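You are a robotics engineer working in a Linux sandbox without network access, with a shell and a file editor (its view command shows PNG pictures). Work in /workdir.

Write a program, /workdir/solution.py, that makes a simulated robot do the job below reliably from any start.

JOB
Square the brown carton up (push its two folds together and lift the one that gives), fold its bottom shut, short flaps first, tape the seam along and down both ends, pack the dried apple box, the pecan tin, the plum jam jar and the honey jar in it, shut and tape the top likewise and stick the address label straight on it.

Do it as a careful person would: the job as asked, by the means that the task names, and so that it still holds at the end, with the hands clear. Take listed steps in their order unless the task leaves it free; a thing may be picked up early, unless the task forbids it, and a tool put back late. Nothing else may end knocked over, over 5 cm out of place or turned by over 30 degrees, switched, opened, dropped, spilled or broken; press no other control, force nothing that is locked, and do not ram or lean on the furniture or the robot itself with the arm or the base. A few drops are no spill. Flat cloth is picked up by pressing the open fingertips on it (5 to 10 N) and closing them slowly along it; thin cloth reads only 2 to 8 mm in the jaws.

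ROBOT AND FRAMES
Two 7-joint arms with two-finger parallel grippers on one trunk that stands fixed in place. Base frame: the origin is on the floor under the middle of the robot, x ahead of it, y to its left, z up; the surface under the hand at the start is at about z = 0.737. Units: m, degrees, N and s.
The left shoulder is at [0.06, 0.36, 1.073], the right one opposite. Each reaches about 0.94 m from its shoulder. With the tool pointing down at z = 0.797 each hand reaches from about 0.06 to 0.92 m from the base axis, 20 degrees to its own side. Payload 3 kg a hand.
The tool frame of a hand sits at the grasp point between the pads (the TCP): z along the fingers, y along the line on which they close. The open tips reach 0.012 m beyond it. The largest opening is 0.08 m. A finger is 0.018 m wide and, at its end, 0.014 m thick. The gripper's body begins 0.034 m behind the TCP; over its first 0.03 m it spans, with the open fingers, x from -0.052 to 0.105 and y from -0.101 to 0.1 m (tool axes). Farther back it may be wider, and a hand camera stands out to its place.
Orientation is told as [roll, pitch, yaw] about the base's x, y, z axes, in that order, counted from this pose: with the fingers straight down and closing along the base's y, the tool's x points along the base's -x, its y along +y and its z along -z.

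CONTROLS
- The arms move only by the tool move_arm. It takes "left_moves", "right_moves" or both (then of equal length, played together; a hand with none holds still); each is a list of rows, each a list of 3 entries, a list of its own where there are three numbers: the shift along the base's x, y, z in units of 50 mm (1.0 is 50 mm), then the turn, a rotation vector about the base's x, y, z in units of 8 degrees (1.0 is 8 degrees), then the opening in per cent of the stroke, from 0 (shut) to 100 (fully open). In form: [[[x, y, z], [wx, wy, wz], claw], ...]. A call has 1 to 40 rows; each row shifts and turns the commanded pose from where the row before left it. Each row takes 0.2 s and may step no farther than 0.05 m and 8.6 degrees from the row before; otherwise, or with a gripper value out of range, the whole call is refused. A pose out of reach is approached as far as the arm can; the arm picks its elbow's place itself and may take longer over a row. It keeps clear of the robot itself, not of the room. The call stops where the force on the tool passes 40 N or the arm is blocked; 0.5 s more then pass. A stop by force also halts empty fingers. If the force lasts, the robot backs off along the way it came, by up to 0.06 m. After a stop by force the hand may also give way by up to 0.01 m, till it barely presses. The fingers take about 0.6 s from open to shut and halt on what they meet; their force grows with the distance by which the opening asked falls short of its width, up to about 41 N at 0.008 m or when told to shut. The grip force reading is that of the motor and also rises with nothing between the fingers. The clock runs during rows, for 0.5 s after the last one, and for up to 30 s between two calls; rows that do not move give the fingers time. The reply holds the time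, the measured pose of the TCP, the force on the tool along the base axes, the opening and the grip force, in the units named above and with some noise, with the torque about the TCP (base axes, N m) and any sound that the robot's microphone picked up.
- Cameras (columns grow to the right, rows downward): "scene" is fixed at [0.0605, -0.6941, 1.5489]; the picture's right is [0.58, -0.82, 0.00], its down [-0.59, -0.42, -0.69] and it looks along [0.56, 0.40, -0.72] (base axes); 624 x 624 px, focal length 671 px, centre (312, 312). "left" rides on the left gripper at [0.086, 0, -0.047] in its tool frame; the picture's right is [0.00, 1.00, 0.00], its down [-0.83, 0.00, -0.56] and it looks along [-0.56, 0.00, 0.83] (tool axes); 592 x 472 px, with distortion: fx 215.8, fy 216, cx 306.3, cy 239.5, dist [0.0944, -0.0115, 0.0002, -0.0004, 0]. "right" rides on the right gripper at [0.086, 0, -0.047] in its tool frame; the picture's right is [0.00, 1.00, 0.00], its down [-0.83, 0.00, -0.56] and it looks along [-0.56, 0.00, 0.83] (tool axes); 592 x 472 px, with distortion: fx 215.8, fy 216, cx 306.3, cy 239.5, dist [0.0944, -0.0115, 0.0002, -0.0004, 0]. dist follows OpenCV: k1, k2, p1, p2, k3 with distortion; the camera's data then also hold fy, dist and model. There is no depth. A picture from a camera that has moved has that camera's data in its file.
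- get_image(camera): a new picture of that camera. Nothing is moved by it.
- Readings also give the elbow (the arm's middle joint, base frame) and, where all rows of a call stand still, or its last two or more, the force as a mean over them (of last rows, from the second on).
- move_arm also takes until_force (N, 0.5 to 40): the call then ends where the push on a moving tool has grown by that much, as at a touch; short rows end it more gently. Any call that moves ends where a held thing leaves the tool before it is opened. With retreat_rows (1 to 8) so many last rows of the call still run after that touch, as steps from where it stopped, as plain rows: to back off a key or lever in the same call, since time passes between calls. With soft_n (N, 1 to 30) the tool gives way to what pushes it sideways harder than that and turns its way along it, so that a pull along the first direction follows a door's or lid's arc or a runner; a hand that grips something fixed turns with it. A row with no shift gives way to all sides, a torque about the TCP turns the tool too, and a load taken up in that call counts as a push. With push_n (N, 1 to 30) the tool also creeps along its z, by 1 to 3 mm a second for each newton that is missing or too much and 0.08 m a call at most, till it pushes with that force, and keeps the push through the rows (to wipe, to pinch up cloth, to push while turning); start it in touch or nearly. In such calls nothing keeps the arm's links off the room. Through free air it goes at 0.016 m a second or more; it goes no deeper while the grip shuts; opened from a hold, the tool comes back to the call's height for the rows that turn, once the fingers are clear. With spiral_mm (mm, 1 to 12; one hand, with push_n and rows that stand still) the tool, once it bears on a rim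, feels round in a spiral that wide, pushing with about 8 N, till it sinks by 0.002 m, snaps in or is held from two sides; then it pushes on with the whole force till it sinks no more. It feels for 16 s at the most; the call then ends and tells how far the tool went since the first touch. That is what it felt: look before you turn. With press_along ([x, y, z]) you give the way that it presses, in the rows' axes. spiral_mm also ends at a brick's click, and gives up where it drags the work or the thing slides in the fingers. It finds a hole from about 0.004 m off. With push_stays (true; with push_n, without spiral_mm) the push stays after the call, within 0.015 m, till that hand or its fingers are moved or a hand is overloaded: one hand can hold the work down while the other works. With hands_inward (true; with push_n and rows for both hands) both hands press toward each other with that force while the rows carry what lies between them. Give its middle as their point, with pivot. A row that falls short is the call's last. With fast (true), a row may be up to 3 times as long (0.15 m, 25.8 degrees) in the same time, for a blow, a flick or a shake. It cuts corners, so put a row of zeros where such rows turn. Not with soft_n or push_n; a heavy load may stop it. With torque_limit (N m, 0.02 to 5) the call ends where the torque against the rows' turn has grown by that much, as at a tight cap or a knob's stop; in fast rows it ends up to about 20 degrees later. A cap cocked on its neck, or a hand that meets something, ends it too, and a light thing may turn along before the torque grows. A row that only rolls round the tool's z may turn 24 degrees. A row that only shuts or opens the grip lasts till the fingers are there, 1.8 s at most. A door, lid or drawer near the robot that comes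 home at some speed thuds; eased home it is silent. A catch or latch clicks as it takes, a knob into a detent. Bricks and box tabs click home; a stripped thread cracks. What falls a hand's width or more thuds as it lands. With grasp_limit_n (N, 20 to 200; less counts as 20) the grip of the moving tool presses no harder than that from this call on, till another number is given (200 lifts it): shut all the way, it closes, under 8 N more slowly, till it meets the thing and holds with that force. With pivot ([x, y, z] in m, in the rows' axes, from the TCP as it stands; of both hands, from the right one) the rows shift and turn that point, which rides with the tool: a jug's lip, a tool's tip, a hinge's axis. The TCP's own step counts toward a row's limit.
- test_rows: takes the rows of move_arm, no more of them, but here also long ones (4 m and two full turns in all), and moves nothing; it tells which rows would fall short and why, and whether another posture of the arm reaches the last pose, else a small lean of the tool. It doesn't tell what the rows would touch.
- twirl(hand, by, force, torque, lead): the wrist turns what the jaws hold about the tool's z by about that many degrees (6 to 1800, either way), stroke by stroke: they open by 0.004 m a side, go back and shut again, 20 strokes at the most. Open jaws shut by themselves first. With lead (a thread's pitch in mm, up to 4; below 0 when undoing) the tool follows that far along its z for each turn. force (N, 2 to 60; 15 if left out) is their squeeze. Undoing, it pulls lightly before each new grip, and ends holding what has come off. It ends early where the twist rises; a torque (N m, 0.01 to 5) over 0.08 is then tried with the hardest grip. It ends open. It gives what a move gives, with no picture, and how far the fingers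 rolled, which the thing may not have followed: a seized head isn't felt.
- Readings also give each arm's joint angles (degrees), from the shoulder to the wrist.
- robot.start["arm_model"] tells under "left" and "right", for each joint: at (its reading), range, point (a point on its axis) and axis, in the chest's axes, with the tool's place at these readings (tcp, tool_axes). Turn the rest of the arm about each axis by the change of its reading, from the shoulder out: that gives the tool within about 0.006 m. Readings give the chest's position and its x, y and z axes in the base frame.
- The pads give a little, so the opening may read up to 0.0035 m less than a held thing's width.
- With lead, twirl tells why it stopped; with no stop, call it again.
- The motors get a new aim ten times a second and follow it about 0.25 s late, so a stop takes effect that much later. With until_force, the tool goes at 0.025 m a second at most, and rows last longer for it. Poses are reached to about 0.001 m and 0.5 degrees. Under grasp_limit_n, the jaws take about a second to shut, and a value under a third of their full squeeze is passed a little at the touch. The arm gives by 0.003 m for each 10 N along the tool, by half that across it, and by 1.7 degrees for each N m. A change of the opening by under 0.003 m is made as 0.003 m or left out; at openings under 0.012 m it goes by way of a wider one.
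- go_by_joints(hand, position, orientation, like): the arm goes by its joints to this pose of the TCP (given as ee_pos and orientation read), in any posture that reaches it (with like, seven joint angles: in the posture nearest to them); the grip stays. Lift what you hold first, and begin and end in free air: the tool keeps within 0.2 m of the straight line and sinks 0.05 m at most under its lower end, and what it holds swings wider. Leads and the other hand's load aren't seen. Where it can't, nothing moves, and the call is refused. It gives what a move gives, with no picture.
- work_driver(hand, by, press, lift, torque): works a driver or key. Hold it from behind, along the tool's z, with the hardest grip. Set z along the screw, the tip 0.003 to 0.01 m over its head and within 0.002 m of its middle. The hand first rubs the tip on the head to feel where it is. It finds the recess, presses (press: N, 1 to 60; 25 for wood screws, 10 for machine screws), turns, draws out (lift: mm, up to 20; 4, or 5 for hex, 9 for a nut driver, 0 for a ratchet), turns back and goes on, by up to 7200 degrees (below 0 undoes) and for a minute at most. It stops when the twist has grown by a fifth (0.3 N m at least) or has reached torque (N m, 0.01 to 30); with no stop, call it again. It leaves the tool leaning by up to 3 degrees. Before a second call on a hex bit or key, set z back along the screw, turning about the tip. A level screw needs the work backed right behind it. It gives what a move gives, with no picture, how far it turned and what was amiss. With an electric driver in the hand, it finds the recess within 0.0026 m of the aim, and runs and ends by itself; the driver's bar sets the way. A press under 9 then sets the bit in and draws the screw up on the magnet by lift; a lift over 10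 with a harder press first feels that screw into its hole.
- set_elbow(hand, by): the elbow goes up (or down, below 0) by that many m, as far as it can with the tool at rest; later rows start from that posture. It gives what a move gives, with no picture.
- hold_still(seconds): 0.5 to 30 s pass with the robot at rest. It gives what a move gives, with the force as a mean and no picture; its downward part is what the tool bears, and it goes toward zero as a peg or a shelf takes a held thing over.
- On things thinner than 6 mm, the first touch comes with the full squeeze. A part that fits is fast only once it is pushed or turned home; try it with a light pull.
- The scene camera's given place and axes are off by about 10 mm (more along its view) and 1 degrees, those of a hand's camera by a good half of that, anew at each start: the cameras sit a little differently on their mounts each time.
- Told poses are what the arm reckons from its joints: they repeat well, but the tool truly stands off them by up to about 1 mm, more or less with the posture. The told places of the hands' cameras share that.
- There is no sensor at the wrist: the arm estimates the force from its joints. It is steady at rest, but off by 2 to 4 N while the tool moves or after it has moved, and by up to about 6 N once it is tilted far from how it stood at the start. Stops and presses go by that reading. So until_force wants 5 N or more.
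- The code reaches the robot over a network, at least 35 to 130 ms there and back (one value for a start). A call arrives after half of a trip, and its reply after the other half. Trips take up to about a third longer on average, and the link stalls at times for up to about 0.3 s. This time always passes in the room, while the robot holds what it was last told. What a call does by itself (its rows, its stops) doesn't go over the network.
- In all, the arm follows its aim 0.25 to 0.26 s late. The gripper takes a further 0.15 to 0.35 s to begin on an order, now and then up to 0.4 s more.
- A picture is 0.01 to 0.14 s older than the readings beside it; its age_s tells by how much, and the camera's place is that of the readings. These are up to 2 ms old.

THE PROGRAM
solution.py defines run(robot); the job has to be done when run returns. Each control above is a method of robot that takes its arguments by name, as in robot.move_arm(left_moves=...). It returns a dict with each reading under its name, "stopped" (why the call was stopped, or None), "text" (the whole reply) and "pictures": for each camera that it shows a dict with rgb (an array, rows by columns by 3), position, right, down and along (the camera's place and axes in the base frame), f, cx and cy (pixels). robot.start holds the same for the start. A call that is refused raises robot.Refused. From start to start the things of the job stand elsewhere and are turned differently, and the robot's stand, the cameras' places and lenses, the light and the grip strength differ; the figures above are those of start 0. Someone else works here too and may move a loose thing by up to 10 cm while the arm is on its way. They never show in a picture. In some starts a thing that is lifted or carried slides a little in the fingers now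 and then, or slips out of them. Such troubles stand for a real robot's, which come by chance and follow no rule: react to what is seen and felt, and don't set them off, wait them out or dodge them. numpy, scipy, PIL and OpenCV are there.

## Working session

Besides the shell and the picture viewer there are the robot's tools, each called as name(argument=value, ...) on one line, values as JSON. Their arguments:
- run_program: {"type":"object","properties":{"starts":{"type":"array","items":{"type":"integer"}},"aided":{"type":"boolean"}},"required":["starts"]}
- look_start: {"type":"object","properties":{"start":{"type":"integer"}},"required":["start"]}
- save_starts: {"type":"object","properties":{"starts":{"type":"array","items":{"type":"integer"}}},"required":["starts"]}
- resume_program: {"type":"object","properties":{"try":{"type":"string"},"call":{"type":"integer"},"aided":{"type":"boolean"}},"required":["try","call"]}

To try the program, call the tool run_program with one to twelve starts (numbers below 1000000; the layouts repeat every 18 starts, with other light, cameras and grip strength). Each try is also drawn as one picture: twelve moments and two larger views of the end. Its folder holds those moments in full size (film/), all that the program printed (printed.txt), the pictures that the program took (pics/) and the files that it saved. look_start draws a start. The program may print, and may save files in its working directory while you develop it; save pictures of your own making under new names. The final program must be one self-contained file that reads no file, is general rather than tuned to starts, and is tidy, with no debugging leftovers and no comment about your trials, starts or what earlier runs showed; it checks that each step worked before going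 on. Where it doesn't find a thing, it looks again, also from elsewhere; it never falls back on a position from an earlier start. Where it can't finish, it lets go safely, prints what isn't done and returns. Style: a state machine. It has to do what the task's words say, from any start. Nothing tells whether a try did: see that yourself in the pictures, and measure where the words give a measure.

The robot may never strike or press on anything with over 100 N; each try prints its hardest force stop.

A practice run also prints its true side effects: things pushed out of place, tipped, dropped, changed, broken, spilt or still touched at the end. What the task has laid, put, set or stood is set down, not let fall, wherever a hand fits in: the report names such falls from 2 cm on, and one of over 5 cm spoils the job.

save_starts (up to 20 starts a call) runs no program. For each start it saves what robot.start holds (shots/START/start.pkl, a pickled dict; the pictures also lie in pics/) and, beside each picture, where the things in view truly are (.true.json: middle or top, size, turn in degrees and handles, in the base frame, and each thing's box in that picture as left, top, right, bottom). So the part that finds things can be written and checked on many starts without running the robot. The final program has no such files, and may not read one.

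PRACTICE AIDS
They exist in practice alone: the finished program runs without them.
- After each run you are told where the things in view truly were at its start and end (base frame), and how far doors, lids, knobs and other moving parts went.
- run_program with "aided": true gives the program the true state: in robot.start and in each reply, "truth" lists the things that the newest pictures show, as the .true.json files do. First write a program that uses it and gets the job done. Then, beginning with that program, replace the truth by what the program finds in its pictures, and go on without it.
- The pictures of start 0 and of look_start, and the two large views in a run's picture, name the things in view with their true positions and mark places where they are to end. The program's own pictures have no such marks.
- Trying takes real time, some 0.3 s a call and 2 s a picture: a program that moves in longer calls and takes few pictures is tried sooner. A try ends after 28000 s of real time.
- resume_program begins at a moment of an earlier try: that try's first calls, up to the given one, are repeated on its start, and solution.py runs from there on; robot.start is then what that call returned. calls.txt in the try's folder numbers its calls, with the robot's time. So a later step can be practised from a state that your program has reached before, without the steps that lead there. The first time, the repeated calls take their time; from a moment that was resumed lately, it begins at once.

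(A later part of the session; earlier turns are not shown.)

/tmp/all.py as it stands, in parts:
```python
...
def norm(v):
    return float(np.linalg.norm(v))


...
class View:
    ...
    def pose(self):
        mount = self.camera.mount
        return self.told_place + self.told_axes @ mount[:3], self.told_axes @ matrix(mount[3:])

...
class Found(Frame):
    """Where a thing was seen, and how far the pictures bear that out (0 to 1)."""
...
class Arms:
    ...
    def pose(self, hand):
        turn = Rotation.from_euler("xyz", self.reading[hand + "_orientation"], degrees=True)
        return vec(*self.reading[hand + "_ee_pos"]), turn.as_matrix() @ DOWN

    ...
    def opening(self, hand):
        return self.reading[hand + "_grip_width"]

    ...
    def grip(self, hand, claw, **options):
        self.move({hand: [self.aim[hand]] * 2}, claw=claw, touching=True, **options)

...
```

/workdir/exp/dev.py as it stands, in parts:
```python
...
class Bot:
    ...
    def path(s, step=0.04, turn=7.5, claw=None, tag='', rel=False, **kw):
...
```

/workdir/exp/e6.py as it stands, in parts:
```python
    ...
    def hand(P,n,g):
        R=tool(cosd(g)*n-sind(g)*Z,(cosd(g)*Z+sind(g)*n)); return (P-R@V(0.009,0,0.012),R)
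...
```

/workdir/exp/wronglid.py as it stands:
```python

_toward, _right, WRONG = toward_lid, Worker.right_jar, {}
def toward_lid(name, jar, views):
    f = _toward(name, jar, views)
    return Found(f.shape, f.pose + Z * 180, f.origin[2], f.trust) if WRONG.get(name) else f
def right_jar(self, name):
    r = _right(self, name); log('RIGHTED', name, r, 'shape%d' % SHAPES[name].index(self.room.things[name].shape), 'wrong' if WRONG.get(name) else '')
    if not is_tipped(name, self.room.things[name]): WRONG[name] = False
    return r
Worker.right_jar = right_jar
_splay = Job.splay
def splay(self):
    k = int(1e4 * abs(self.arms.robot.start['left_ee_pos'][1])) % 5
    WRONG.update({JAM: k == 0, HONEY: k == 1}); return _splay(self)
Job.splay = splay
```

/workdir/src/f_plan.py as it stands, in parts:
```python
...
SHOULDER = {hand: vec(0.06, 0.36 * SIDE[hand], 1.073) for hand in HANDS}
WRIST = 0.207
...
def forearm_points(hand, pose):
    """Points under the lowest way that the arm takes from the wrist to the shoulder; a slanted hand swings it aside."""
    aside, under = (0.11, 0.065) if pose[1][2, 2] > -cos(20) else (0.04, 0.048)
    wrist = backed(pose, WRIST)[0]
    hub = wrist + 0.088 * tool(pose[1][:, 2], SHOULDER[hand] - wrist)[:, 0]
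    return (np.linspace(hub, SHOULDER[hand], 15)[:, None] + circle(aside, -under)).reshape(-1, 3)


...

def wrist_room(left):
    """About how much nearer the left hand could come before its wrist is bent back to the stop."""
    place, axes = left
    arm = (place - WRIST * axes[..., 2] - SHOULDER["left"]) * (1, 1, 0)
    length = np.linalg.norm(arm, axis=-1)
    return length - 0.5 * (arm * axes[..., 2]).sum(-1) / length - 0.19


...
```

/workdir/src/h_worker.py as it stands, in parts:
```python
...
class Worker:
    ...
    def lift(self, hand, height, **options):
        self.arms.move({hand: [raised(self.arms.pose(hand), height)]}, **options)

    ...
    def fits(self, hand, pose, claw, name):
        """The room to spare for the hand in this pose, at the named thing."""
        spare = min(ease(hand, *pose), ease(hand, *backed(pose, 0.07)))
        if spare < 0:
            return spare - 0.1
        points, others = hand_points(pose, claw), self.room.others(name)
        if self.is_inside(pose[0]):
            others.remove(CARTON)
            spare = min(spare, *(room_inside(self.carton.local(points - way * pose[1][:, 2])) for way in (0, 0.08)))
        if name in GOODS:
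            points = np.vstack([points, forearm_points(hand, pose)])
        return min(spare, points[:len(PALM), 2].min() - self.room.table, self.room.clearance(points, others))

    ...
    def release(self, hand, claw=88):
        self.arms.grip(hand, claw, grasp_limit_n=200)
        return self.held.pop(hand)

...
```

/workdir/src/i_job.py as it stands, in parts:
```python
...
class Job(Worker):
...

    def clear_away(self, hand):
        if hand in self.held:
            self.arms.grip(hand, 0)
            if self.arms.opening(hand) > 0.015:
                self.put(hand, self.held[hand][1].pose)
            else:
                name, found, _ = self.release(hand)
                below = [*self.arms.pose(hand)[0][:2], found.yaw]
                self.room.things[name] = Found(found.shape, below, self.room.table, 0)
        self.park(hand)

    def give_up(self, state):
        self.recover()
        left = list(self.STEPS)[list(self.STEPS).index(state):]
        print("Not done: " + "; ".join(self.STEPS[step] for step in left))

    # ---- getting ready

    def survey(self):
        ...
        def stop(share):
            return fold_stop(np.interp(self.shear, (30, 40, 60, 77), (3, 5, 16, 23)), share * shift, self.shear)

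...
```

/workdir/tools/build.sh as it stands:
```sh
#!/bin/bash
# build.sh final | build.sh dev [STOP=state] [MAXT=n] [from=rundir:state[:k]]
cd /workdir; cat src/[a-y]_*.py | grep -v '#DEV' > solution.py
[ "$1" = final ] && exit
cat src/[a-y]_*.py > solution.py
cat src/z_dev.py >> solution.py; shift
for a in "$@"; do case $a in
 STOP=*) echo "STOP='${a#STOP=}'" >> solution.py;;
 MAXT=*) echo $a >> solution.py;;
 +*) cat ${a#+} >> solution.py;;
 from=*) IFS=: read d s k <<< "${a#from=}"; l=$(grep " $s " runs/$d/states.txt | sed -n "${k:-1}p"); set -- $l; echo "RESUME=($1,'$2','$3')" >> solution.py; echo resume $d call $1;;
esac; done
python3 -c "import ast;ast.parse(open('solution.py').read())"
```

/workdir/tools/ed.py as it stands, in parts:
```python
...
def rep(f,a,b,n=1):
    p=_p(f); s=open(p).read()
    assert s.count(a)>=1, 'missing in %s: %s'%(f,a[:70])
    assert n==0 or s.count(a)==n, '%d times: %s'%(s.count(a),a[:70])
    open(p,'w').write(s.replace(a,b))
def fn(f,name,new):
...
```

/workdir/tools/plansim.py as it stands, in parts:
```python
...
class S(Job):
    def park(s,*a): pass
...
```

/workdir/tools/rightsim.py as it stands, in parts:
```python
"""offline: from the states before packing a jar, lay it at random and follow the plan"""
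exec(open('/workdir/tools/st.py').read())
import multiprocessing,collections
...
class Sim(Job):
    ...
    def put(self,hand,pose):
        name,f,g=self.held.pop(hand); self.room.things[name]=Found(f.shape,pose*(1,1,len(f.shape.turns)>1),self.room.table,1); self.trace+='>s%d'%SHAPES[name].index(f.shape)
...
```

```bash
cd /workdir && python3 tools/rightsim.py && tools/build.sh dev MAXT=8 +exp/tip2.py +exp/wronglid.py
```

```text
140 of 140 max time 4
[('ll', 66), ('l', 54), ('lll', 7), ('rl', 7), ('rlll', 3), ('llll', 3)]
```

run_program(starts=[1211,1214,1218,1219,1220,1221], aided=true)

```text
start 1211: the program ran to its end; ended at 1306 s after 628 calls; force stops 0; side effects: none; picture: runs/096_start1211/film.png
truly, at the start (base frame, m): brown carton middle [0.622, -0.127, 0.743], turned -90.0 degrees; dried apple box middle [0.473, 0.182, 0.759], turned -56.0 degrees; brown carton inside top [0.577, -0.127, 0.83], turned -90.0 degrees; pecan tin middle [0.586, 0.219, 0.757], turned -176.0 degrees; plum jam jar middle [0.573, 0.138, 0.77], turned -98.0 degrees; honey jar middle [0.476, 0.031, 0.77], turned -84.0 degrees; address label middle [0.714, 0.138, 0.817], turned -90.0 degrees; brown carton front bottom flap middle [0.528, -0.126, 0.743], turned to 0.0 degrees (shut 90.0, open 0.0); brown carton left bottom flap middle [0.532, -0.091, 0.75], turned to 0.0 degrees (shut 90.0, open 0.0); brown carton back bottom flap middle [0.527, -0.296, 0.753], turned to 0.0 degrees (shut 90.0, open 0.0); brown carton left wall middle [0.622, -0.092, 0.75], turned to 2.0 degrees (shut 90.0, open 0.0); brown carton right bottom flap middle [0.531, -0.331, 0.746], turned to -0.0 degrees (shut 90.0, open 0.0); brown carton back wall middle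 [0.621, -0.297, 0.753], turned to 178.0 degrees (shut 90.0, open 0.0); brown carton right wall middle [0.621, -0.332, 0.746], turned to 2.0 degrees (shut 90.0, open 0.0); brown carton left top flap middle [0.712, -0.092, 0.75], turned to 0.0 degrees (shut 90.0, open 0.0); brown carton front top flap middle [0.716, -0.127, 0.743], turned to 0.0 degrees (shut 90.0, open 0.0)
truly, at the end (base frame, m): brown carton middle [0.561, -0.21, 0.794], turned -171.0 degrees; address label middle [0.55, -0.079, 0.847], turned -81.0 degrees; red tape gun middle [0.629, -0.545, 0.771], turned 10.0 degrees
truly, parts that move: brown carton front bottom flap turns from 90 (shut) to 0 (open) degrees: 0 at the start, 0 to 90.3 on the way, 90 at the end; brown carton left bottom flap turns from 90 (shut) to 0 (open) degrees: 0 at the start, 0 to 145.3 on the way, 89.7 at the end; brown carton back bottom flap turns from 90 (shut) to 0 (open) degrees: 0 at the start, 0 to 90.3 on the way, 90 at the end; brown carton left wall turns from 90 (shut) to 0 (open) degrees: 2 at the start, 2 to 135 on the way, 87.9 at the end; brown carton right bottom flap turns from 90 (shut) to 0 (open) degrees: -0 at the start, -0 to 145.6 on the way, 89.7 at the end; brown carton back wall turns from 90 (shut) to 0 (open) degrees: 178 at the start, 45 to 178 on the way, 92.1 at the end; brown carton right wall turns from 90 (shut) to 0 (open) degrees: 2 at the start, 2 to 135 on the way, 87.9 at the end; brown carton left top flap turns from 90 (shut) to 0 (open) degrees: 0 at the start, -0.3 to 133.7 on the way, 90 at the end
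The carton is packed, taped and labelled.

start 1214: the program ran to its end; ended at 1397 s after 692 calls; force stops 0; side effects: none; picture: runs/096_start1214/film.png
truly, at the start (base frame, m): brown carton middle [0.581, -0.105, 0.749], turned -85.0 degrees; dried apple box middle [0.516, 0.069, 0.764], turned -172.0 degrees; brown carton inside top [0.536, -0.11, 0.836], turned -85.0 degrees; pecan tin middle [0.562, 0.171, 0.762], turned -90.0 degrees; plum jam jar middle [0.567, 0.27, 0.776], turned -176.0 degrees; honey jar middle [0.41, 0.239, 0.776], turned 2.0 degrees; address label middle [0.645, 0.167, 0.822], turned -85.0 degrees; brown carton back wall middle [0.597, -0.274, 0.759], turned to 178.0 degrees (shut 90.0, open 0.0); brown carton back top flap middle [0.69, -0.266, 0.759], turned to 0.0 degrees (shut 90.0, open 0.0); brown carton right wall middle [0.6, -0.31, 0.752], turned to 2.0 degrees (shut 90.0, open 0.0); brown carton left wall middle [0.578, -0.07, 0.756], turned to 2.0 degrees (shut 90.0, open 0.0); brown carton front top flap middle [0.674, -0.096, 0.749], turned to 0.0 degrees (shut 90.0, open 0.0); brown carton back bottom flap middle [0.504, -0.283, 0.759], turned to 0.0 degrees (shut 90.0, open 0.0); brown carton right top flap middle [0.69, -0.301, 0.752], turned to -0.0 degrees (shut 90.0, open 0.0); brown carton left top flap middle [0.667, -0.062, 0.756], turned to 0.0 degrees (shut 90.0, open 0.0); label feeder middle [0.671, 0.169, 0.785], turned -85.0 degrees
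truly, at the end (base frame, m): brown carton middle [0.551, -0.19, 0.8], turned -163.0 degrees; address label middle [0.51, -0.066, 0.852], turned -73.0 degrees; strainer hopper middle [0.586, 0.633, 0.783], turned -85.0 degrees; red tape gun middle [0.629, -0.521, 0.776], turned 16.0 degrees
truly, parts that move: brown carton back wall turns from 90 (shut) to 0 (open) degrees: 178 at the start, 45 to 178 on the way, 92.3 at the end; brown carton back top flap turns from 90 (shut) to 0 (open) degrees: 0 at the start, -5 to 90.3 on the way, 90.2 at the end; brown carton right wall turns from 90 (shut) to 0 (open) degrees: 2 at the start, 2 to 135 on the way, 87.7 at the end; brown carton left wall turns from 90 (shut) to 0 (open) degrees: 2 at the start, 2 to 135 on the way, 87.7 at the end; brown carton front top flap turns from 90 (shut) to 0 (open) degrees: 0 at the start, -86.2 to 90.3 on the way, 90.2 at the end; brown carton back bottom flap turns from 90 (shut) to 0 (open) degrees: 0 at the start, 0 to 90.3 on the way, 90 at the end; brown carton right top flap turns from 90 (shut) to 0 (open) degrees: -0 at the start, -0.2 to 134.4 on the way, 90 at the end; brown carton left top flap turns from 90 (shut) to 0 (open) degrees: 0 at the start, -0.1 to 134 on the way, 90 at the end
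Trying to tape the top: the tape gun has slid in the fingers
The carton is packed, taped and labelled.

start 1218: the program ran to its end; ended at 1147 s after 610 calls; force stops 0; side effects: pp honey is still touched; picture: runs/096_start1218/film.png
truly, at the start (base frame, m): brown carton middle [0.66, -0.108, 0.739], turned -106.0 degrees; dried apple box middle [0.57, 0.244, 0.754], turned -69.0 degrees; brown carton inside top [0.617, -0.095, 0.826], turned -106.0 degrees; pecan tin middle [0.696, 0.29, 0.752], turned 52.0 degrees; plum jam jar middle [0.684, 0.108, 0.766], turned -157.0 degrees; honey jar middle [0.526, 0.099, 0.766], turned -76.0 degrees; address label middle [0.852, 0.122, 0.812], turned -62.0 degrees; brown carton back bottom flap middle [0.523, -0.245, 0.749], turned to 0.0 degrees (shut 90.0, open 0.0); brown carton right bottom flap middle [0.517, -0.28, 0.742], turned to -0.0 degrees (shut 90.0, open 0.0); brown carton back wall middle [0.613, -0.271, 0.749], turned to 178.0 degrees (shut 90.0, open 0.0); brown carton right wall middle [0.603, -0.305, 0.742], turned to 2.0 degrees (shut 90.0, open 0.0); brown carton front bottom flap middle [0.569, -0.082, 0.739], turned to 0.0 degrees (shut 90.0, open 0.0); brown carton left bottom flap middle [0.583, -0.049, 0.746], turned to 0.0 degrees (shut 90.0, open 0.0); brown carton back top flap middle [0.703, -0.297, 0.749], turned to 0.0 degrees (shut 90.0, open 0.0); brown carton right top flap middle [0.69, -0.329, 0.742], turned to -0.0 degrees (shut 90.0, open 0.0); brown carton left wall middle [0.669, -0.074, 0.746], turned to 2.0 degrees (shut 90.0, open 0.0)
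truly, at the end (base frame, m): brown carton middle [0.611, -0.285, 0.79], turned 176.0 degrees; dried apple box middle [0.521, -0.212, 0.762], turned 86.0 degrees; brown carton inside top [0.618, -0.198, 0.745], turned 176.0 degrees; pecan tin middle [0.706, -0.227, 0.76], turned -92.0 degrees; plum jam jar middle [0.618, -0.156, 0.769], turned 120.0 degrees; honey jar middle [0.545, 0.101, 0.785], turned 96.0 degrees; address label middle [0.852, 0.122, 0.812], turned -62.0 degrees; brown carton back wall middle [0.618, -0.111, 0.79], turned to 92.3 degrees (shut 90.0, open 0.0); brown carton back top flap middle [0.618, -0.111, 0.884], turned to -0.3 degrees (shut 90.0, open 0.0); brown carton back bottom flap middle [0.614, -0.154, 0.739], turned to 90.2 degrees (shut 90.0, open 0.0); brown carton right wall middle [0.493, -0.189, 0.79], turned to 87.7 degrees (shut 90.0, open 0.0); brown carton right bottom flap middle [0.536, -0.19, 0.743], turned to 89.9 degrees (shut 90.0, open 0.0); brown carton right top flap middle [0.493, -0.189, 0.88], turned to -0.0 degrees (shut 90.0, open 0.0); label feeder middle [0.875, 0.134, 0.775], turned -62.0 degrees; brown carton left bottom flap middle [0.693, -0.205, 0.743], turned to 89.9 degrees (shut 90.0, open 0.0); brown carton left wall middle [0.736, -0.207, 0.79], turned to 87.7 degrees (shut 90.0, open 0.0)
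truly, parts that move: brown carton back bottom flap turns from 90 (shut) to 0 (open) degrees: 0 at the start, 0 to 90.3 on the way, 90.2 at the end; brown carton right bottom flap turns from 90 (shut) to 0 (open) degrees: -0 at the start, -0 to 145 on the way, 89.9 at the end; brown carton back wall turns from 90 (shut) to 0 (open) degrees: 178 at the start, 45 to 178 on the way, 92.3 at the end; brown carton right wall turns from 90 (shut) to 0 (open) degrees: 2 at the start, 2 to 135 on the way, 87.7 at the end; brown carton front bottom flap turns from 90 (shut) to 0 (open) degrees: 0 at the start, -0.1 to 90.3 on the way, 90.2 at the end; brown carton left bottom flap turns from 90 (shut) to 0 (open) degrees: 0 at the start, 0 to 145.7 on the way, 89.9 at the end; brown carton back top flap turns from 90 (shut) to 0 (open) degrees: 0 at the start, -5.6 to 1.8 on the way, -0.3 at the end; brown carton right top flap turns from 90 (shut) to 0 (open) degrees: -0 at the start, -0 to -0 on the way, -0 at the end
 pack the goods: the left hand did not get where it was sent
Backing off: the left hand did not get where it was sent
Trying to pack the goods: a hand is not free
Backing off: the left hand did not get where it was sent
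Trying to pack the goods: a hand is not free
Backing off: the left hand did not get where it was sent
Trying to pack the goods: a hand is not free
Backing off: the left hand did not get where it was sent
Trying to pack the goods: a hand is not free
Backing off: the left hand did not get where it was sent
Trying to pack the goods: a hand is not free
Backing off: the left hand did not get where it was sent
Trying to pack the goods: a hand is not free
Backing off: the left hand did not get where it was sent
Trying to pack the goods: a hand is not free
Backing off: the left hand did not get where it was sent
Trying to pack the goods: a hand is not free
Backing off: the left hand did not get where it was sent
Trying to pack the goods: a hand is not free
Backing off: the left hand did not get where it was sent
Trying to pack the goods: a hand is not free
Backing off: the left hand did not get where it was sent
Trying to pack the goods: a hand is not free
Backing off: the left hand did not get where it was sent
Trying to pack the goods: a hand is not free
Backing off: the left hand did not get where it was sent
Trying to pack the goods: a hand is not free
Backing off: the left hand did not get where it was sent
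Trying to pack the goods: a hand is not free
Backing off: the left hand did not get where it was sent
Trying to pack the goods: a hand is not free
Backing off: the left hand did not get where it was sent
Trying to pack the goods: a hand is not free
Backing off: the left hand did not get where it was sent
Trying to pack the goods: a hand is not free
Backing off: the left hand did not get where it was sent
Trying to pack the goods: a hand is not free
Backing off: the left hand did not get where it was sent
Trying to pack the goods: a hand is not free
Backing off: the left hand did not get where it was sent
Trying to pack the goods: a hand is not free
Backing off: the left hand did not get where it was sent
Trying to pack the goods: a hand is not free
Backing off: the left hand did not get where it was sent
Backing off: the left hand did not get where it was sent
Not done: pack the goods; see that they are all in; fold the top's short flaps; fold the top's long flaps; line it up for taping; tape the top; lay the label on; press the label down

start 1219: the program ran to its end; ended at 1293 s after 611 calls; force stops 0; side effects: none; picture: runs/096_start1219/film.png
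truly, at the start (base frame, m): brown carton middle [0.572, -0.183, 0.738], turned -86.0 degrees; dried apple box middle [0.519, 0.202, 0.753], turned 134.0 degrees; brown carton inside top [0.528, -0.186, 0.824], turned -86.0 degrees; pecan tin middle [0.635, 0.152, 0.751], turned 81.0 degrees; plum jam jar middle [0.611, 0.031, 0.764], turned 94.0 degrees; honey jar middle [0.524, 0.056, 0.764], turned -103.0 degrees; address label middle [0.77, 0.13, 0.811], turned -104.0 degrees; brown carton back bottom flap middle [0.491, -0.359, 0.747], turned to 0.0 degrees (shut 90.0, open 0.0); brown carton back wall middle [0.584, -0.352, 0.747], turned to 178.0 degrees (shut 90.0, open 0.0); brown carton right bottom flap middle [0.497, -0.394, 0.741], turned to -0.0 degrees (shut 90.0, open 0.0); brown carton right wall middle [0.587, -0.387, 0.741], turned to 2.0 degrees (shut 90.0, open 0.0); brown carton front bottom flap middle [0.479, -0.189, 0.738], turned to 0.0 degrees (shut 90.0, open 0.0); brown carton left bottom flap middle [0.48, -0.154, 0.745], turned to 0.0 degrees (shut 90.0, open 0.0); brown carton left wall middle [0.57, -0.148, 0.745], turned to 2.0 degrees (shut 90.0, open 0.0); brown carton back top flap middle [0.678, -0.345, 0.747], turned to 0.0 degrees (shut 90.0, open 0.0); brown carton right top flap middle [0.677, -0.381, 0.741], turned to -0.0 degrees (shut 90.0, open 0.0)
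truly, at the end (base frame, m): brown carton middle [0.576, -0.34, 0.788], turned -179.0 degrees; address label middle [0.578, -0.212, 0.841], turned -89.0 degrees; red tape gun middle [0.662, -0.609, 0.765], turned -4.0 degrees
truly, parts that move: brown carton back bottom flap turns from 90 (shut) to 0 (open) degrees: 0 at the start, 0 to 90.3 on the way, 90 at the end; brown carton back wall turns from 90 (shut) to 0 (open) degrees: 178 at the start, 45 to 178 on the way, 91.6 at the end; brown carton right bottom flap turns from 90 (shut) to 0 (open) degrees: -0 at the start, -0 to 144.5 on the way, 89.7 at the end; brown carton right wall turns from 90 (shut) to 0 (open) degrees: 2 at the start, 2 to 135 on the way, 88.4 at the end; brown carton front bottom flap turns from 90 (shut) to 0 (open) degrees: 0 at the start, 0 to 90.3 on the way, 90 at the end; brown carton left bottom flap turns from 90 (shut) to 0 (open) degrees: 0 at the start, 0 to 148.8 on the way, 89.7 at the end; brown carton left wall turns from 90 (shut) to 0 (open) degrees: 2 at the start, 2 to 135 on the way, 88.4 at the end; brown carton back top flap turns from 90 (shut) to 0 (open) degrees: 0 at the start, -5.5 to 90.3 on the way, 90.2 at the end
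The carton is packed, taped and labelled.

start 1220: the program ran to its end; ended at 1123 s after 591 calls; force stops 0; side effects: pp honey is still touched; picture: runs/096_start1220/film.png
truly, at the start (base frame, m): brown carton middle [0.48, -0.347, 0.737], turned -83.0 degrees; dried apple box middle [0.462, 0.089, 0.753], turned -113.0 degrees; brown carton inside top [0.436, -0.353, 0.824], turned -83.0 degrees; pecan tin middle [0.577, -0.002, 0.751], turned 118.0 degrees; plum jam jar middle [0.489, -0.14, 0.764], turned -73.0 degrees; honey jar middle [0.435, -0.057, 0.764], turned -179.0 degrees; address label middle [0.701, -0.041, 0.811], turned -99.0 degrees; label feeder middle [0.727, -0.045, 0.773], turned -99.0 degrees; brown carton left wall middle [0.476, -0.312, 0.744], turned to 2.0 degrees (shut 90.0, open 0.0); brown carton left bottom flap middle [0.386, -0.323, 0.744], turned to 0.0 degrees (shut 90.0, open 0.0); brown carton front bottom flap middle [0.387, -0.358, 0.737], turned to 0.0 degrees (shut 90.0, open 0.0); brown carton left top flap middle [0.565, -0.301, 0.744], turned to 0.0 degrees (shut 90.0, open 0.0); brown carton front top flap middle [0.573, -0.336, 0.737], turned to 0.0 degrees (shut 90.0, open 0.0); brown carton back wall middle [0.5, -0.516, 0.747], turned to 178.0 degrees (shut 90.0, open 0.0); brown carton back bottom flap middle [0.407, -0.527, 0.747], turned to 0.0 degrees (shut 90.0, open 0.0); brown carton back top flap middle [0.594, -0.504, 0.747], turned to 0.0 degrees (shut 90.0, open 0.0)
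truly, at the end (base frame, m): brown carton middle [0.548, -0.307, 0.788], turned -169.0 degrees; dried apple box middle [0.442, -0.261, 0.76], turned 103.0 degrees; pecan tin middle [0.624, -0.224, 0.758], turned 102.0 degrees; plum jam jar middle [0.519, -0.181, 0.768], turned 163.0 degrees; honey jar middle [0.53, 0.14, 0.842], turned -86.0 degrees; address label middle [0.701, -0.041, 0.811], turned -99.0 degrees; brown carton back top flap middle [0.509, -0.137, 0.882], turned to -0.2 degrees (shut 90.0, open 0.0); brown carton back wall middle [0.509, -0.137, 0.788], turned to 92.0 degrees (shut 90.0, open 0.0); label feeder middle [0.727, -0.045, 0.773], turned -99.0 degrees; brown carton back bottom flap middle [0.517, -0.18, 0.737], turned to 90.2 degrees (shut 90.0, open 0.0); brown carton left top flap middle [0.648, -0.198, 0.878], turned to -0.7 degrees (shut 90.0, open 0.0); brown carton left wall middle [0.648, -0.199, 0.788], turned to 88.0 degrees (shut 90.0, open 0.0); brown carton left bottom flap middle [0.606, -0.208, 0.741], turned to 89.9 degrees (shut 90.0, open 0.0); brown carton right bottom flap middle [0.451, -0.236, 0.741], turned to 89.9 degrees (shut 90.0, open 0.0); brown carton right top flap middle [0.408, -0.245, 0.878], turned to -0.3 degrees (shut 90.0, open 0.0); red tape gun middle [0.587, -0.704, 0.765], turned -1.0 degrees
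truly, parts that move: brown carton left wall turns from 90 (shut) to 0 (open) degrees: 2 at the start, 2 to 135 on the way, 88 at the end; brown carton left bottom flap turns from 90 (shut) to 0 (open) degrees: 0 at the start, 0 to 148.5 on the way, 89.9 at the end; brown carton front bottom flap turns from 90 (shut) to 0 (open) degrees: 0 at the start, -0.1 to 90.3 on the way, 90.2 at the end; brown carton left top flap turns from 90 (shut) to 0 (open) degrees: 0 at the start, -0.7 to 0 on the way, -0.7 at the end; brown carton front top flap turns from 90 (shut) to 0 (open) degrees: 0 at the start, -86.2 to 1.3 on the way, -49.6 at the end; brown carton back wall turns from 90 (shut) to 0 (open) degrees: 178 at the start, 45 to 178 on the way, 92 at the end; brown carton back bottom flap turns from 90 (shut) to 0 (open) degrees: 0 at the start, 0 to 90.3 on the way, 90.2 at the end; brown carton back top flap turns from 90 (shut) to 0 (open) degrees: 0 at the start, -5.2 to 1.1 on the way, -0.2 at the end
ere it was sent
Trying to pack the goods: a hand is not free
Backing off: the left hand did not get where it was sent
Trying to pack the goods: a hand is not free
Backing off: the left hand did not get where it was sent
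Trying to pack the goods: a hand is not free
Backing off: the left hand did not get where it was sent
Trying to pack the goods: a hand is not free
Backing off: the left hand did not get where it was sent
Trying to pack the goods: a hand is not free
Backing off: the left hand did not get where it was sent
Trying to pack the goods: a hand is not free
Backing off: the left hand did not get where it was sent
Trying to pack the goods: a hand is not free
Backing off: the left hand did not get where it was sent
Trying to pack the goods: a hand is not free
Backing off: the left hand did not get where it was sent
Trying to pack the goods: a hand is not free
Backing off: the left hand did not get where it was sent
Trying to pack the goods: a hand is not free
Backing off: the left hand did not get where it was sent
Trying to pack the goods: a hand is not free
Backing off: the left hand did not get where it was sent
Trying to pack the goods: a hand is not free
Backing off: the left hand did not get where it was sent
Trying to pack the goods: a hand is not free
Backing off: the left hand did not get where it was sent
Trying to pack the goods: a hand is not free
Backing off: the left hand did not get where it was sent
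Trying to pack the goods: a hand is not free
Backing off: the left hand did not get where it was sent
Trying to pack the goods: a hand is not free
Backing off: the left hand did not get where it was sent
Trying to pack the goods: a hand is not free
Backing off: the left hand did not get where it was sent
Trying to pack the goods: a hand is not free
Backing off: the left hand did not get where it was sent
Trying to pack the goods: a hand is not free
Backing off: the left hand did not get where it was sent
Trying to pack the goods: a hand is not free
Backing off: the left hand did not get where it was sent
Trying to pack the goods: a hand is not free
Backing off: the left hand did not get where it was sent
Trying to pack the goods: a hand is not free
Backing off: the left hand did not get where it was sent
Backing off: the left hand did not get where it was sent
Not done: pack the goods; see that they are all in; fold the top's short flaps; fold the top's long flaps; line it up for taping; tape the top; lay the label on; press the label down

start 1221: the program ran to its end; ended at 1025 s after 462 calls; force stops 0; side effects: none; picture: runs/096_start1221/film.png
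truly, at the start (base frame, m): brown carton middle [0.733, -0.28, 0.744], turned -114.0 degrees; dried apple box middle [0.571, 0.111, 0.759], turned -20.0 degrees; brown carton inside top [0.692, -0.261, 0.831], turned -114.0 degrees; pecan tin middle [0.714, 0.053, 0.757], turned -134.0 degrees; plum jam jar middle [0.881, -0.159, 0.771], turned -37.0 degrees; honey jar middle [0.576, -0.004, 0.771], turned -103.0 degrees; address label middle [0.837, 0.005, 0.818], turned -79.0 degrees; brown carton back bottom flap middle [0.577, -0.396, 0.754], turned to 0.0 degrees (shut 90.0, open 0.0); brown carton right bottom flap middle [0.566, -0.429, 0.747], turned to -0.0 degrees (shut 90.0, open 0.0); brown carton back wall middle [0.662, -0.434, 0.754], turned to 178.0 degrees (shut 90.0, open 0.0); brown carton right wall middle [0.648, -0.466, 0.747], turned to 2.0 degrees (shut 90.0, open 0.0); brown carton front bottom flap middle [0.647, -0.241, 0.744], turned to 0.0 degrees (shut 90.0, open 0.0); brown carton left bottom flap middle [0.665, -0.21, 0.751], turned to 0.0 degrees (shut 90.0, open 0.0); brown carton back top flap middle [0.748, -0.473, 0.754], turned to 0.0 degrees (shut 90.0, open 0.0); brown carton right top flap middle [0.73, -0.503, 0.747], turned to -0.0 degrees (shut 90.0, open 0.0); brown carton left wall middle [0.747, -0.248, 0.751], turned to 2.0 degrees (shut 90.0, open 0.0)
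truly, at the end (base frame, m): brown carton middle [0.557, -0.294, 0.879], turned -22.0 degrees; dried apple box middle [0.571, 0.111, 0.759], turned -20.0 degrees; brown carton inside top [0.59, -0.214, 0.924], turned -22.0 degrees; pecan tin middle [0.817, 0.179, 0.757], turned -179.0 degrees; plum jam jar middle [0.56, -0.66, 0.771], turned -37.0 degrees; honey jar middle [0.676, 0.183, 0.768], turned -16.0 degrees; address label middle [0.837, 0.005, 0.818], turned -79.0 degrees; brown carton back wall middle [0.627, -0.135, 0.879], turned to 91.9 degrees (shut 90.0, open 0.0); brown carton back bottom flap middle [0.614, -0.167, 0.956], turned to 52.9 degrees (shut 90.0, open 0.0); brown carton left wall middle [0.479, -0.169, 0.879], turned to 88.1 degrees (shut 90.0, open 0.0); brown carton left bottom flap middle [0.519, -0.186, 0.927], turned to 88.8 degrees (shut 90.0, open 0.0); brown carton back top flap middle [0.627, -0.135, 0.785], turned to 0.2 degrees (shut 90.0, open 0.0); brown carton front bottom flap middle [0.57, -0.262, 0.956], turned to 52.9 degrees (shut 90.0, open 0.0); brown carton left top flap middle [0.479, -0.169, 0.789], turned to 0.1 degrees (shut 90.0, open 0.0)
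truly, parts that move: brown carton back bottom flap turns from 90 (shut) to 0 (open) degrees: 0 at the start, 0 to 90.3 on the way, 52.9 at the end; brown carton right bottom flap turns from 90 (shut) to 0 (open) degrees: -0 at the start, -0 to 145.3 on the way, 88.8 at the end; brown carton back wall turns from 90 (shut) to 0 (open) degrees: 178 at the start, 45 to 178 on the way, 91.9 at the end; brown carton right wall turns from 90 (shut) to 0 (open) degrees: 2 at the start, 2 to 135 on the way, 88.1 at the end; brown carton front bottom flap turns from 90 (shut) to 0 (open) degrees: 0 at the start, 0 to 90.3 on the way, 52.9 at the end; brown carton left bottom flap turns from 90 (shut) to 0 (open) degrees: 0 at the start, 0 to 146.1 on the way, 88.8 at the end; brown carton back top flap turns from 90 (shut) to 0 (open) degrees: 0 at the start, -0.1 to 1 on the way, 0.2 at the end; brown carton right top flap turns from 90 (shut) to 0 (open) degrees: -0 at the start, -0 to 1.2 on the way, 1.2 at the end
Trying to tape the bottom: stopped in row 23 (right hand): the held thing left the tool; the commanded pose is now the measured one
Trying to tape the bottom: the tape gun is nowhere to be seen
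Trying to tape the bottom: the tape gun is nowhere to be seen
Trying to tape the bottom: the tape gun is nowhere to be seen
Trying to tape the bottom: the tape gun is nowhere to be seen
Trying to tape the bottom: the tape gun is nowhere to be seen
Trying to tape the bottom: the tape gun is nowhere to be seen
Trying to tape the bottom: the tape gun is nowhere to be seen
```

```bash
cd /workdir && cp exp/final_093.py solution.py; for s in 1218 1220; do n=$(grep -n "TROUBLE" runs/096_start$s/log.txt | head -1 | cut -d: -f1); sed -n "$((n-24)),$((n+8))p" runs/096_start$s/log.txt | cut -c1-260; echo; done
```

```text
#441 pic left
   see honey jar 0.552,0.099,-0.127 trust 0.88 shape3 err -0,1 0.0 tilt180
#442 >hover L 513,121,841 F0,2,-1 w80  c611,-285,790 y176 t90  
    joints 17,20,13,149,13,-17,-14
#443 pic left
   see honey jar 0.551,0.099,-1.627 trust 0.83 shape3 err -1,1 0.0 tilt180
#444 >hover L 521,116,824 F-0,1,1 w64  c611,-285,790 y176 t90  
    joints 17,24,13,147,12,-19,-15
#445 take L 546,102,772 F-0,1,1 w64  c611,-285,790 y176 t90  
    joints 20,35,10,138,12,-21,-16
#446 take L 546,102,772 F-0,1,1 w50  c611,-285,790 y176 t90  
    joints 20,35,10,138,12,-21,-16
#447 take L 533,110,797 F1,2,-4 w50  c611,-285,790 y176 t90  
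    joints 18,30,11,142,12,-20,-15
#448 >put L 532,101,817 F2,2,-2 w50 e24  c611,-285,790 y176 t90 !! left hand out of reach, approached as far as the arm can: row 26 (row 26: joint 6 at its end (1 is at the shoulder); short by 0.013 m and 0.0 degrees) 
    joints 96,60,-55,145,4,-33,-114
#449 >put L 533,101,817 F2,2,-2 w50  c611,-285,790 y176 t90  SET_ELBOW
    joints 96,60,-55,145,4,-33,-114
#450 >put L 532,101,795 F1,3,-1 w50  c611,-285,790 y176 t90  
    joints 99,68,-59,143,-5,-33,-100
#451 >put L 532,101,795 F1,2,-1 w50  c611,-285,790 y176 t90  SET_ELBOW
    joints 99,68,-59,143,-5,-33,-100
#452 put L 532,101,795 F1,2,-1 w50 e32  c611,-285,790 y176 t90 !! left hand out of reach, approached as far as the arm can: row 1 (row 1: joint 6 at its end (1 is at the shoulder); short by 0.007 m and 1.0 degrees) 
    joints 99,68,-59,143,-5,-33,-100
TROUBLE pack the left hand did not get where it was sent
#453 back_off L 508,102,824 F2,3,-3 w50 M-0.2,-0.4,-0.3  c611,-285,790 y176 t90  
    joints 105,64,-62,149,-6,-31,-101
#454 clear_away L 508,102,824 F2,3,-3 w50 M-0.2,-0.4,-0.3  c611,-285,790 y176 t90  
    joints 105,64,-62,149,-6,-32,-101
#455 >put L 508,102,824 F2,2,-3 w50 M-0.2,-0.4,-0.3  c611,-285,790 y176 t90  SET_ELBOW
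    joints 97,54,-50,148,18,-32,-128
#456 >put L 529,100,802 F1,2,-1 w50 M-0.2,-0.3,-0.2 e9  c611,-285,790 y176 t90 !! left hand out of reach, approached as far as the arm can: row 3 (row 3: joint 6 at its end (1 is at the shoulder); short by 0.006 m and 0.0 degrees) 
    joints 99,66,-59,144,-4,-33,-101

#436 put L 584,123,835 F-0,4,-1 w70 lw88 c548,-307,788 y-169 t90  
RIGHTED honey jar True shape0 wrong
== pack @436 t943 real900
#437 >look L 613,142,1033 F1,2,1 w80 ftf-49 lw88 c548,-307,788 y-169 t90  
#438 pic left
   see honey jar 0.610,0.134,0.248 trust 0.82 shape3 err -2,1 0.0 tilt180
#439 >hover L 572,156,840 F-0,3,-1 w80 M-0.3,-0.3,-0.1 lw88 c548,-307,788 y-169 t90  
    joints 6,23,14,142,-0,-12,-11
#440 pic left
   see honey jar 0.609,0.134,1.908 trust 0.75 shape3 err -3,1 0.0 tilt180
#441 >hover L 579,152,823 F1,4,-1 w64 M-0.5,-0.2,-0.1 lw88 c548,-307,788 y-169 t90  
    joints 9,27,12,140,-0,-14,-12
#442 take L 604,137,771 F0,4,0 w64 lw88 c548,-307,788 y-169 t90  
    joints 12,38,10,131,0,-16,-12
#443 take L 604,137,770 F-1,4,0 w50 M-0.4,-0.1,-0.2 lw88 c548,-307,788 y-169 t90  
    joints 12,38,10,131,0,-16,-12
#444 take L 591,145,796 F0,3,-2 w50 M-0.5,-0.1,-0.2 lw88 c548,-307,788 y-169 t90  
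    joints 12,33,10,136,1,-16,-12
#445 >put L 578,142,827 F-1,3,-2 w50 M-0.3,-0.3,-0.2 e36 lw88 c548,-307,788 y-169 t90 !! left hand out of reach, approached as far as the arm can: row 18 (row 18: joint 6 at its end (1 is at the shoulder); short by 0.001 m and 3.0 degrees) 
    joints 70,43,-43,142,-2,-33,-89
#446 >put L 578,142,828 F-1,4,-0 w50 M-0.3,-0.2,-0.3 lw88 c548,-307,788 y-169 t90  SET_ELBOW
    joints 66,41,-38,142,3,-33,-96
#447 >put L 577,141,827 F1,4,-2 w50 M-0.3,-0.1,-0.3 e36 lw88 c548,-307,788 y-169 t90 !! left hand out of reach, approached as far as the arm can: row 2 (row 2: joint 6 at its end (1 is at the shoulder); short by 0.004 m and 3.0 degrees) 
    joints 68,41,-40,142,3,-33,-98
TROUBLE pack the left hand did not get where it was sent
#448 back_off L 556,143,859 F1,5,-3 w50 M-0.4,-0.2,-0.2 lw88 c548,-307,788 y-169 t90  
    joints 74,35,-44,148,5,-31,-101
#449 clear_away L 556,143,859 F1,5,-2 w50 lw88 c548,-307,788 y-169 t90  
    joints 74,35,-44,148,5,-31,-101
#450 >put L 556,143,859 F0,4,-2 w50 M-0.3,-0.2,-0.3 lw88 c548,-307,788 y-169 t90  SET_ELBOW
    joints 69,32,-37,147,13,-31,-110
#451 >put L 559,141,847 F1,3,-2 w50 e56 lw88 c548,-307,788 y-169 t90 !! left hand out of reach, approached as far as the arm can: row 3 (row 3: joint 6 at its end (1 is at the shoulder); short by 0.009 m and 5.0 degrees) 
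    joints 77,41,-47,146,3,-33,-104
```

```bash
cd /workdir && n=$(grep -n "TROUBLE" runs/096_start1221/log.txt | head -1 | cut -d: -f1); sed -n "$((n-10)),$((n+32))p" runs/096_start1221/log.txt | cut -c1-200
```

```text
#217 >hover R 725,-727,851 F-0,0,-0 w80  c629,-308,879 y-8 t90  
#218 pic right
   see tape gun 0.804,-0.682,12.528 trust 0.82 shape0 err -1,-0 -0.5 
#219 >hover R 724,-728,832 F0,-0,-1 w48  c629,-308,879 y-8 t90  
#220 take R 724,-727,772 F-0,0,2 w48  c629,-308,879 y-8 t90  
    joints -14,65,-23,65,26,55,-53
#221 take R 724,-727,771 F-0,0,2 w22  c629,-308,879 y-8 t90  
    joints -14,65,-23,65,26,55,-53
#222 take R 724,-727,802 F1,-0,-4 w22 M-0.1,0.5,-0.1  c629,-308,879 y-8 t90  
#223 >approach R 850,-255,1216 F1,-2,1 w0 M-0.3,-0.4,0.3 e5 bbf52 fbf52 lbf88 rbf88 c557,-294,879 y-22 t90 !! heard: thud stopped in row 23 (right hand): the held thing left the tool; the commanded po
TROUBLE tape_bottom stopped in row 23 (right hand): the held thing left the tool; the commanded pose is now the measured one
#224 clear_away R 850,-255,1216 F1,-2,1 w0 M-0.3,-0.4,0.3 bbf52 fbf52 lbf88 rbf88 c557,-294,879 y-22 t90  
#225 release R 850,-255,1216 F1,-2,1 w71 M-0.3,-0.4,0.3 bbf52 fbf52 lbf88 rbf88 c557,-294,879 y-22 t90  
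#226 >park R 390,-639,1101 F1,1,0 w71 fbf52 c557,-294,879 y-22 t90  
== tape_bottom @226 t506 real478
#227 >look L 561,-103,1167 F-1,0,1 w80 | R 560,-339,1166 F0,0,0 w80 bbf52 fbf52 lbf88 lw88 rbf88 c557,-294,879 y-22 t90  
#228 pic left
#229 pic right
   see carton 0.591,-0.213,-22.325 [51.9 52.6] trust 0.63 err -1,2 yaw -0.3 | bbf52 fbf52 lbf88 lw88 rbf88
#230 >park L 370,501,1100 F1,-1,3 w80 bbf52 fbf52 lbf88 lw88 rbf88 c557,-294,879 y-22 t90  
#231 >look R 440,-150,1066 F-0,-1,2 w80 bbf52 fbf52 lbf88 lw88 rbf88 c557,-294,879 y-22 t90  
#232 pic right
#233 >look R 738,-281,1066 F0,1,1 w80 bbf52 fbf52 lbf88 rbf88 c557,-294,879 y-22 t90  
#234 pic right
   tape [ 5.8  7.5 11.3 11.9] [array([0.2, 0.9], dtype=float32), array([2.1, 3.8], dtype=float32)]
#235 >look R 752,-268,1022 F-0,0,1 w80 bbf52 fbf52 lbf88 rbf88 c557,-294,879 y-22 t90  
#236 pic right
   see tape gun 0.950,-0.279,199.100 trust 0.47 shape1 err 59,-17 20.1 
#237 >look R 614,-501,1039 F-1,1,-1 w80 bbf52 fbf52 lbf88 lw88 rbf88 c557,-294,879 y-22 t90  
#238 pic right
   see tape gun 0.546,-0.262,88.136 trust 0.26 shape2 err -345,-0 89.1 
#239 >look R 810,-292,1004 F-2,-0,0 w80 bbf52 fbf52 lbf88 rbf88 c557,-294,879 y-22 t90  
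#240 pic right
   see tape gun 0.894,-0.260,180.731 trust 0.45 shape2 err 3,3 1.7 
#241 >look R 574,-733,1038 F1,1,-1 w80  c557,-294,879 y-22 t90  
#242 pic right
   see tape gun 0.490,-0.760,252.528 trust 0.20 shape1 err -401,-498 73.5 
#243 >look R 679,-206,1039 F-1,0,0 w80 bbf52 fbf52 lbf88 lw88 rbf88 c557,-294,879 y-22 t90  
#244 pic right
   see tape gun 0.949,-0.286,204.023 trust 0.48 shape1 err 58,-24 25.0 
#245 >look R 497,-245,1039 F2,1,-1 w80 bbf52 fbf52 lbf88 lw88 rbf88 c557,-294,879 y-22 t90  
#246 pic right
   see tape gun 0.609,-0.301,67.476 trust 0.29 shape2 err -282,-39 68.5 
```

View /workdir/runs/096_start1221/film.png

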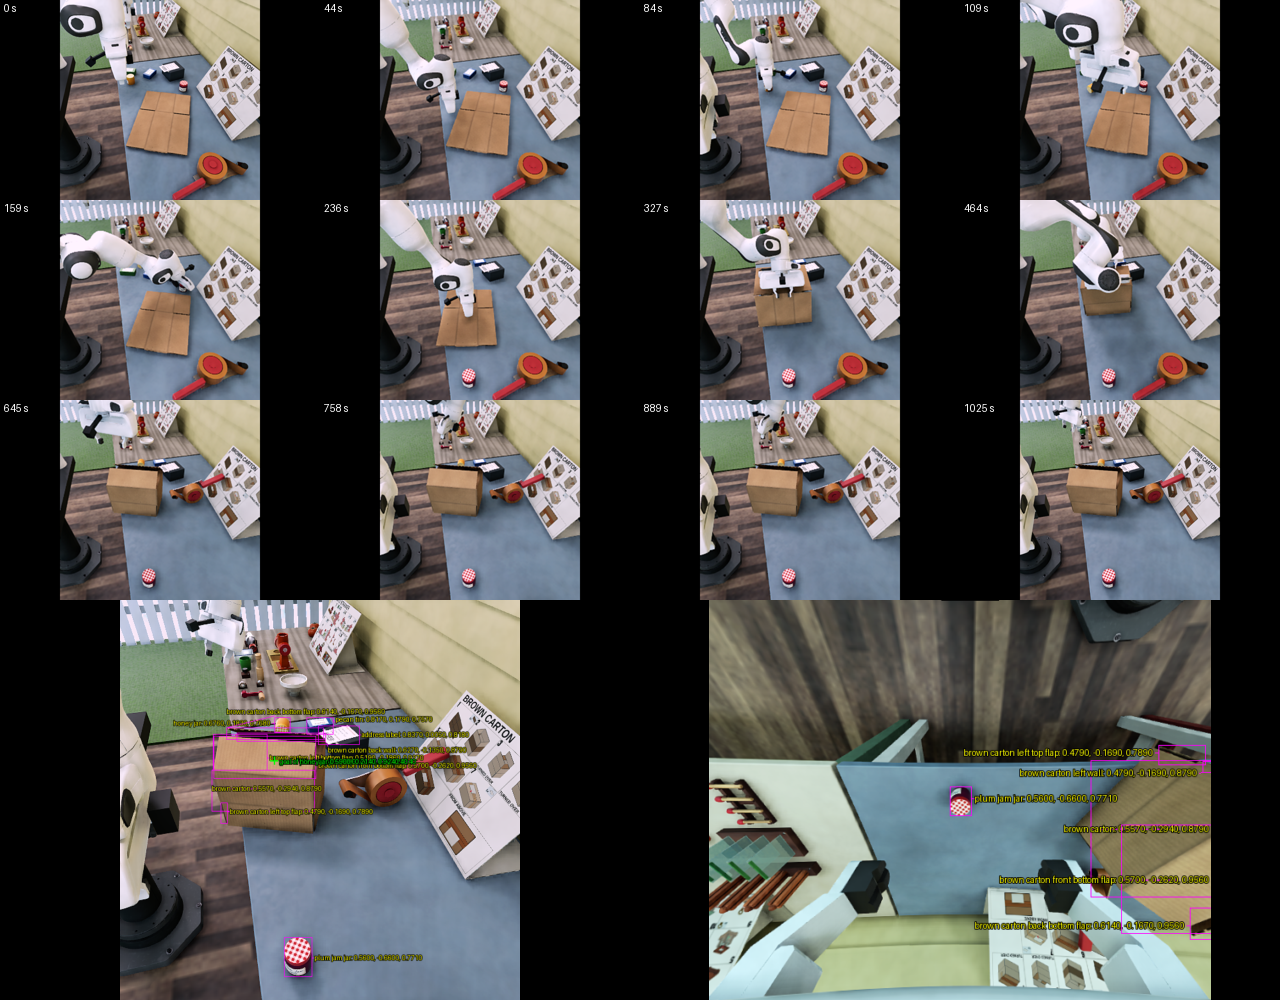

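```bash
cd /workdir && python3 - <<'EOF'
import sys; sys.path.insert(0,'/workdir/tools')
from ed import *
fn('f','wrist_room','''def wrist_room(pose, hand="left"):
    """About how much nearer the hand could come before its wrist is bent back to the stop."""
    place, axes = pose
    arm = (place - WRIST * axes[..., 2] - SHOULDER[hand]) * (1, 1, 0)
    length = np.linalg.norm(arm, axis=-1)
    return length - 0.5 * (arm * axes[..., 2]).sum(-1) / length - 0.19
''')
rep('h','''            points = np.vstack([points, forearm_points(hand, pose)])
''','''            points, spare = np.vstack([points, forearm_points(hand, pose)]), min(spare, wrist_room(pose, hand) + 0.03)
''')
fn('i','clear_away','''    def clear_away(self, hand):
        """Put back what the hand holds, or else set it straight down, and park the hand."""
        def is_loaded():
            return hand in self.held and self.arms.opening(hand) > 0.015

        if hand in self.held:
            self.arms.grip(hand, 0)
        if is_loaded():
            with contextlib.suppress(FellShort):
                self.put(hand, self.held[hand][1].pose)
        if is_loaded():
            self.lift(hand, self.room.table - self.arms.pose(hand)[0][2], step=0.003, until_force=10)
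        if hand in self.held:
            name, found, _ = self.release(hand)
            below = [*self.arms.pose(hand)[0][:2], found.yaw]
            self.room.things[name] = Found(found.shape, below, self.room.table, 0)
        self.park(hand)
''')
EOF
grep -n "def clear_away" -A22 src/i_job.py; python3 tools/rightsim.py; cat tools/kin.py | head -60
```

```text
66:    def clear_away(self, hand):
67-        """Put back what the hand holds, or else set it straight down, and park the hand."""
68-        def is_loaded():
69-            return hand in self.held and self.arms.opening(hand) > 0.015
70-
71-        if hand in self.held:
72-            self.arms.grip(hand, 0)
73-        if is_loaded():
74-            with contextlib.suppress(FellShort):
75-                self.put(hand, self.held[hand][1].pose)
76-        if is_loaded():
77-            self.lift(hand, self.room.table - self.arms.pose(hand)[0][2], step=0.003, until_force=10)
78-        if hand in self.held:
79-            name, found, _ = self.release(hand)
80-            below = [*self.arms.pose(hand)[0][:2], found.yaw]
81-            self.room.things[name] = Found(found.shape, below, self.room.table, 0)
82-        self.park(hand)
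83-
84-    def give_up(self, state):
85-        self.recover()
86-        left = list(self.STEPS)[list(self.STEPS).index(state):]
87-        print("Not done: " + "; ".join(self.STEPS[step] for step in left))
88-
140 of 140 max time 4
[('ll', 69), ('l', 53), ('rl', 7), ('lll', 4), ('rlll', 3), ('llll', 3), ('r', 1)]
"""offline kinematics: postures along the elbow swivel"""
exec(open('/workdir/tools/lib.py').read())
from scipy.optimize import least_squares
_S=pickle.load(open('/workdir/shots/0/start.pkl','rb')); AM=_S['arm_model']; CH=vec(0,0,1.073)
def fk(h,q):
    m=AM[h]; R=np.eye(3); t=np.zeros(3); P=[]
    for j,a in enumerate(q):
        p=vec(*m['point'][j]); P.append(R@p+t+CH); r=rot(m['axis'][j],a-m['at'][j]); t=t+R@(p-r@p); R=R@r
    return R@vec(*m['tcp'])+t+CH,R@np.array(m['tool_axes']).T,P
def swivel(h,q):
    P=fk(h,q)[2]; s=SHOULDER[h]; a=unit(P[5]-s); e=P[3]-s; e=e-a*(a@e); u=unit(Z-a*a[2]); return np.degrees(np.arctan2(-SIDE[h]*np.cross(u,e)@a,u@e))
def ik(h,pose,sw,q0):
    def f(q):
        p,R,_=fk(h,q); return np.r_[(p-pose[0])*1000,rotvec(R@pose[1].T),wrap(swivel(h,q)-sw)]
    r=least_squares(f,q0); return r.x,r.cost
def follow(h,poses,sw=0,q=None):
    q=vec(*_S[h+'_joint angles']) if q is None else q
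    for g in poses:
        for p in blend(h,fk(h,q)[:2],g)[1::2]+[g]: q,c=ik(h,p,sw,q)
    return q
```

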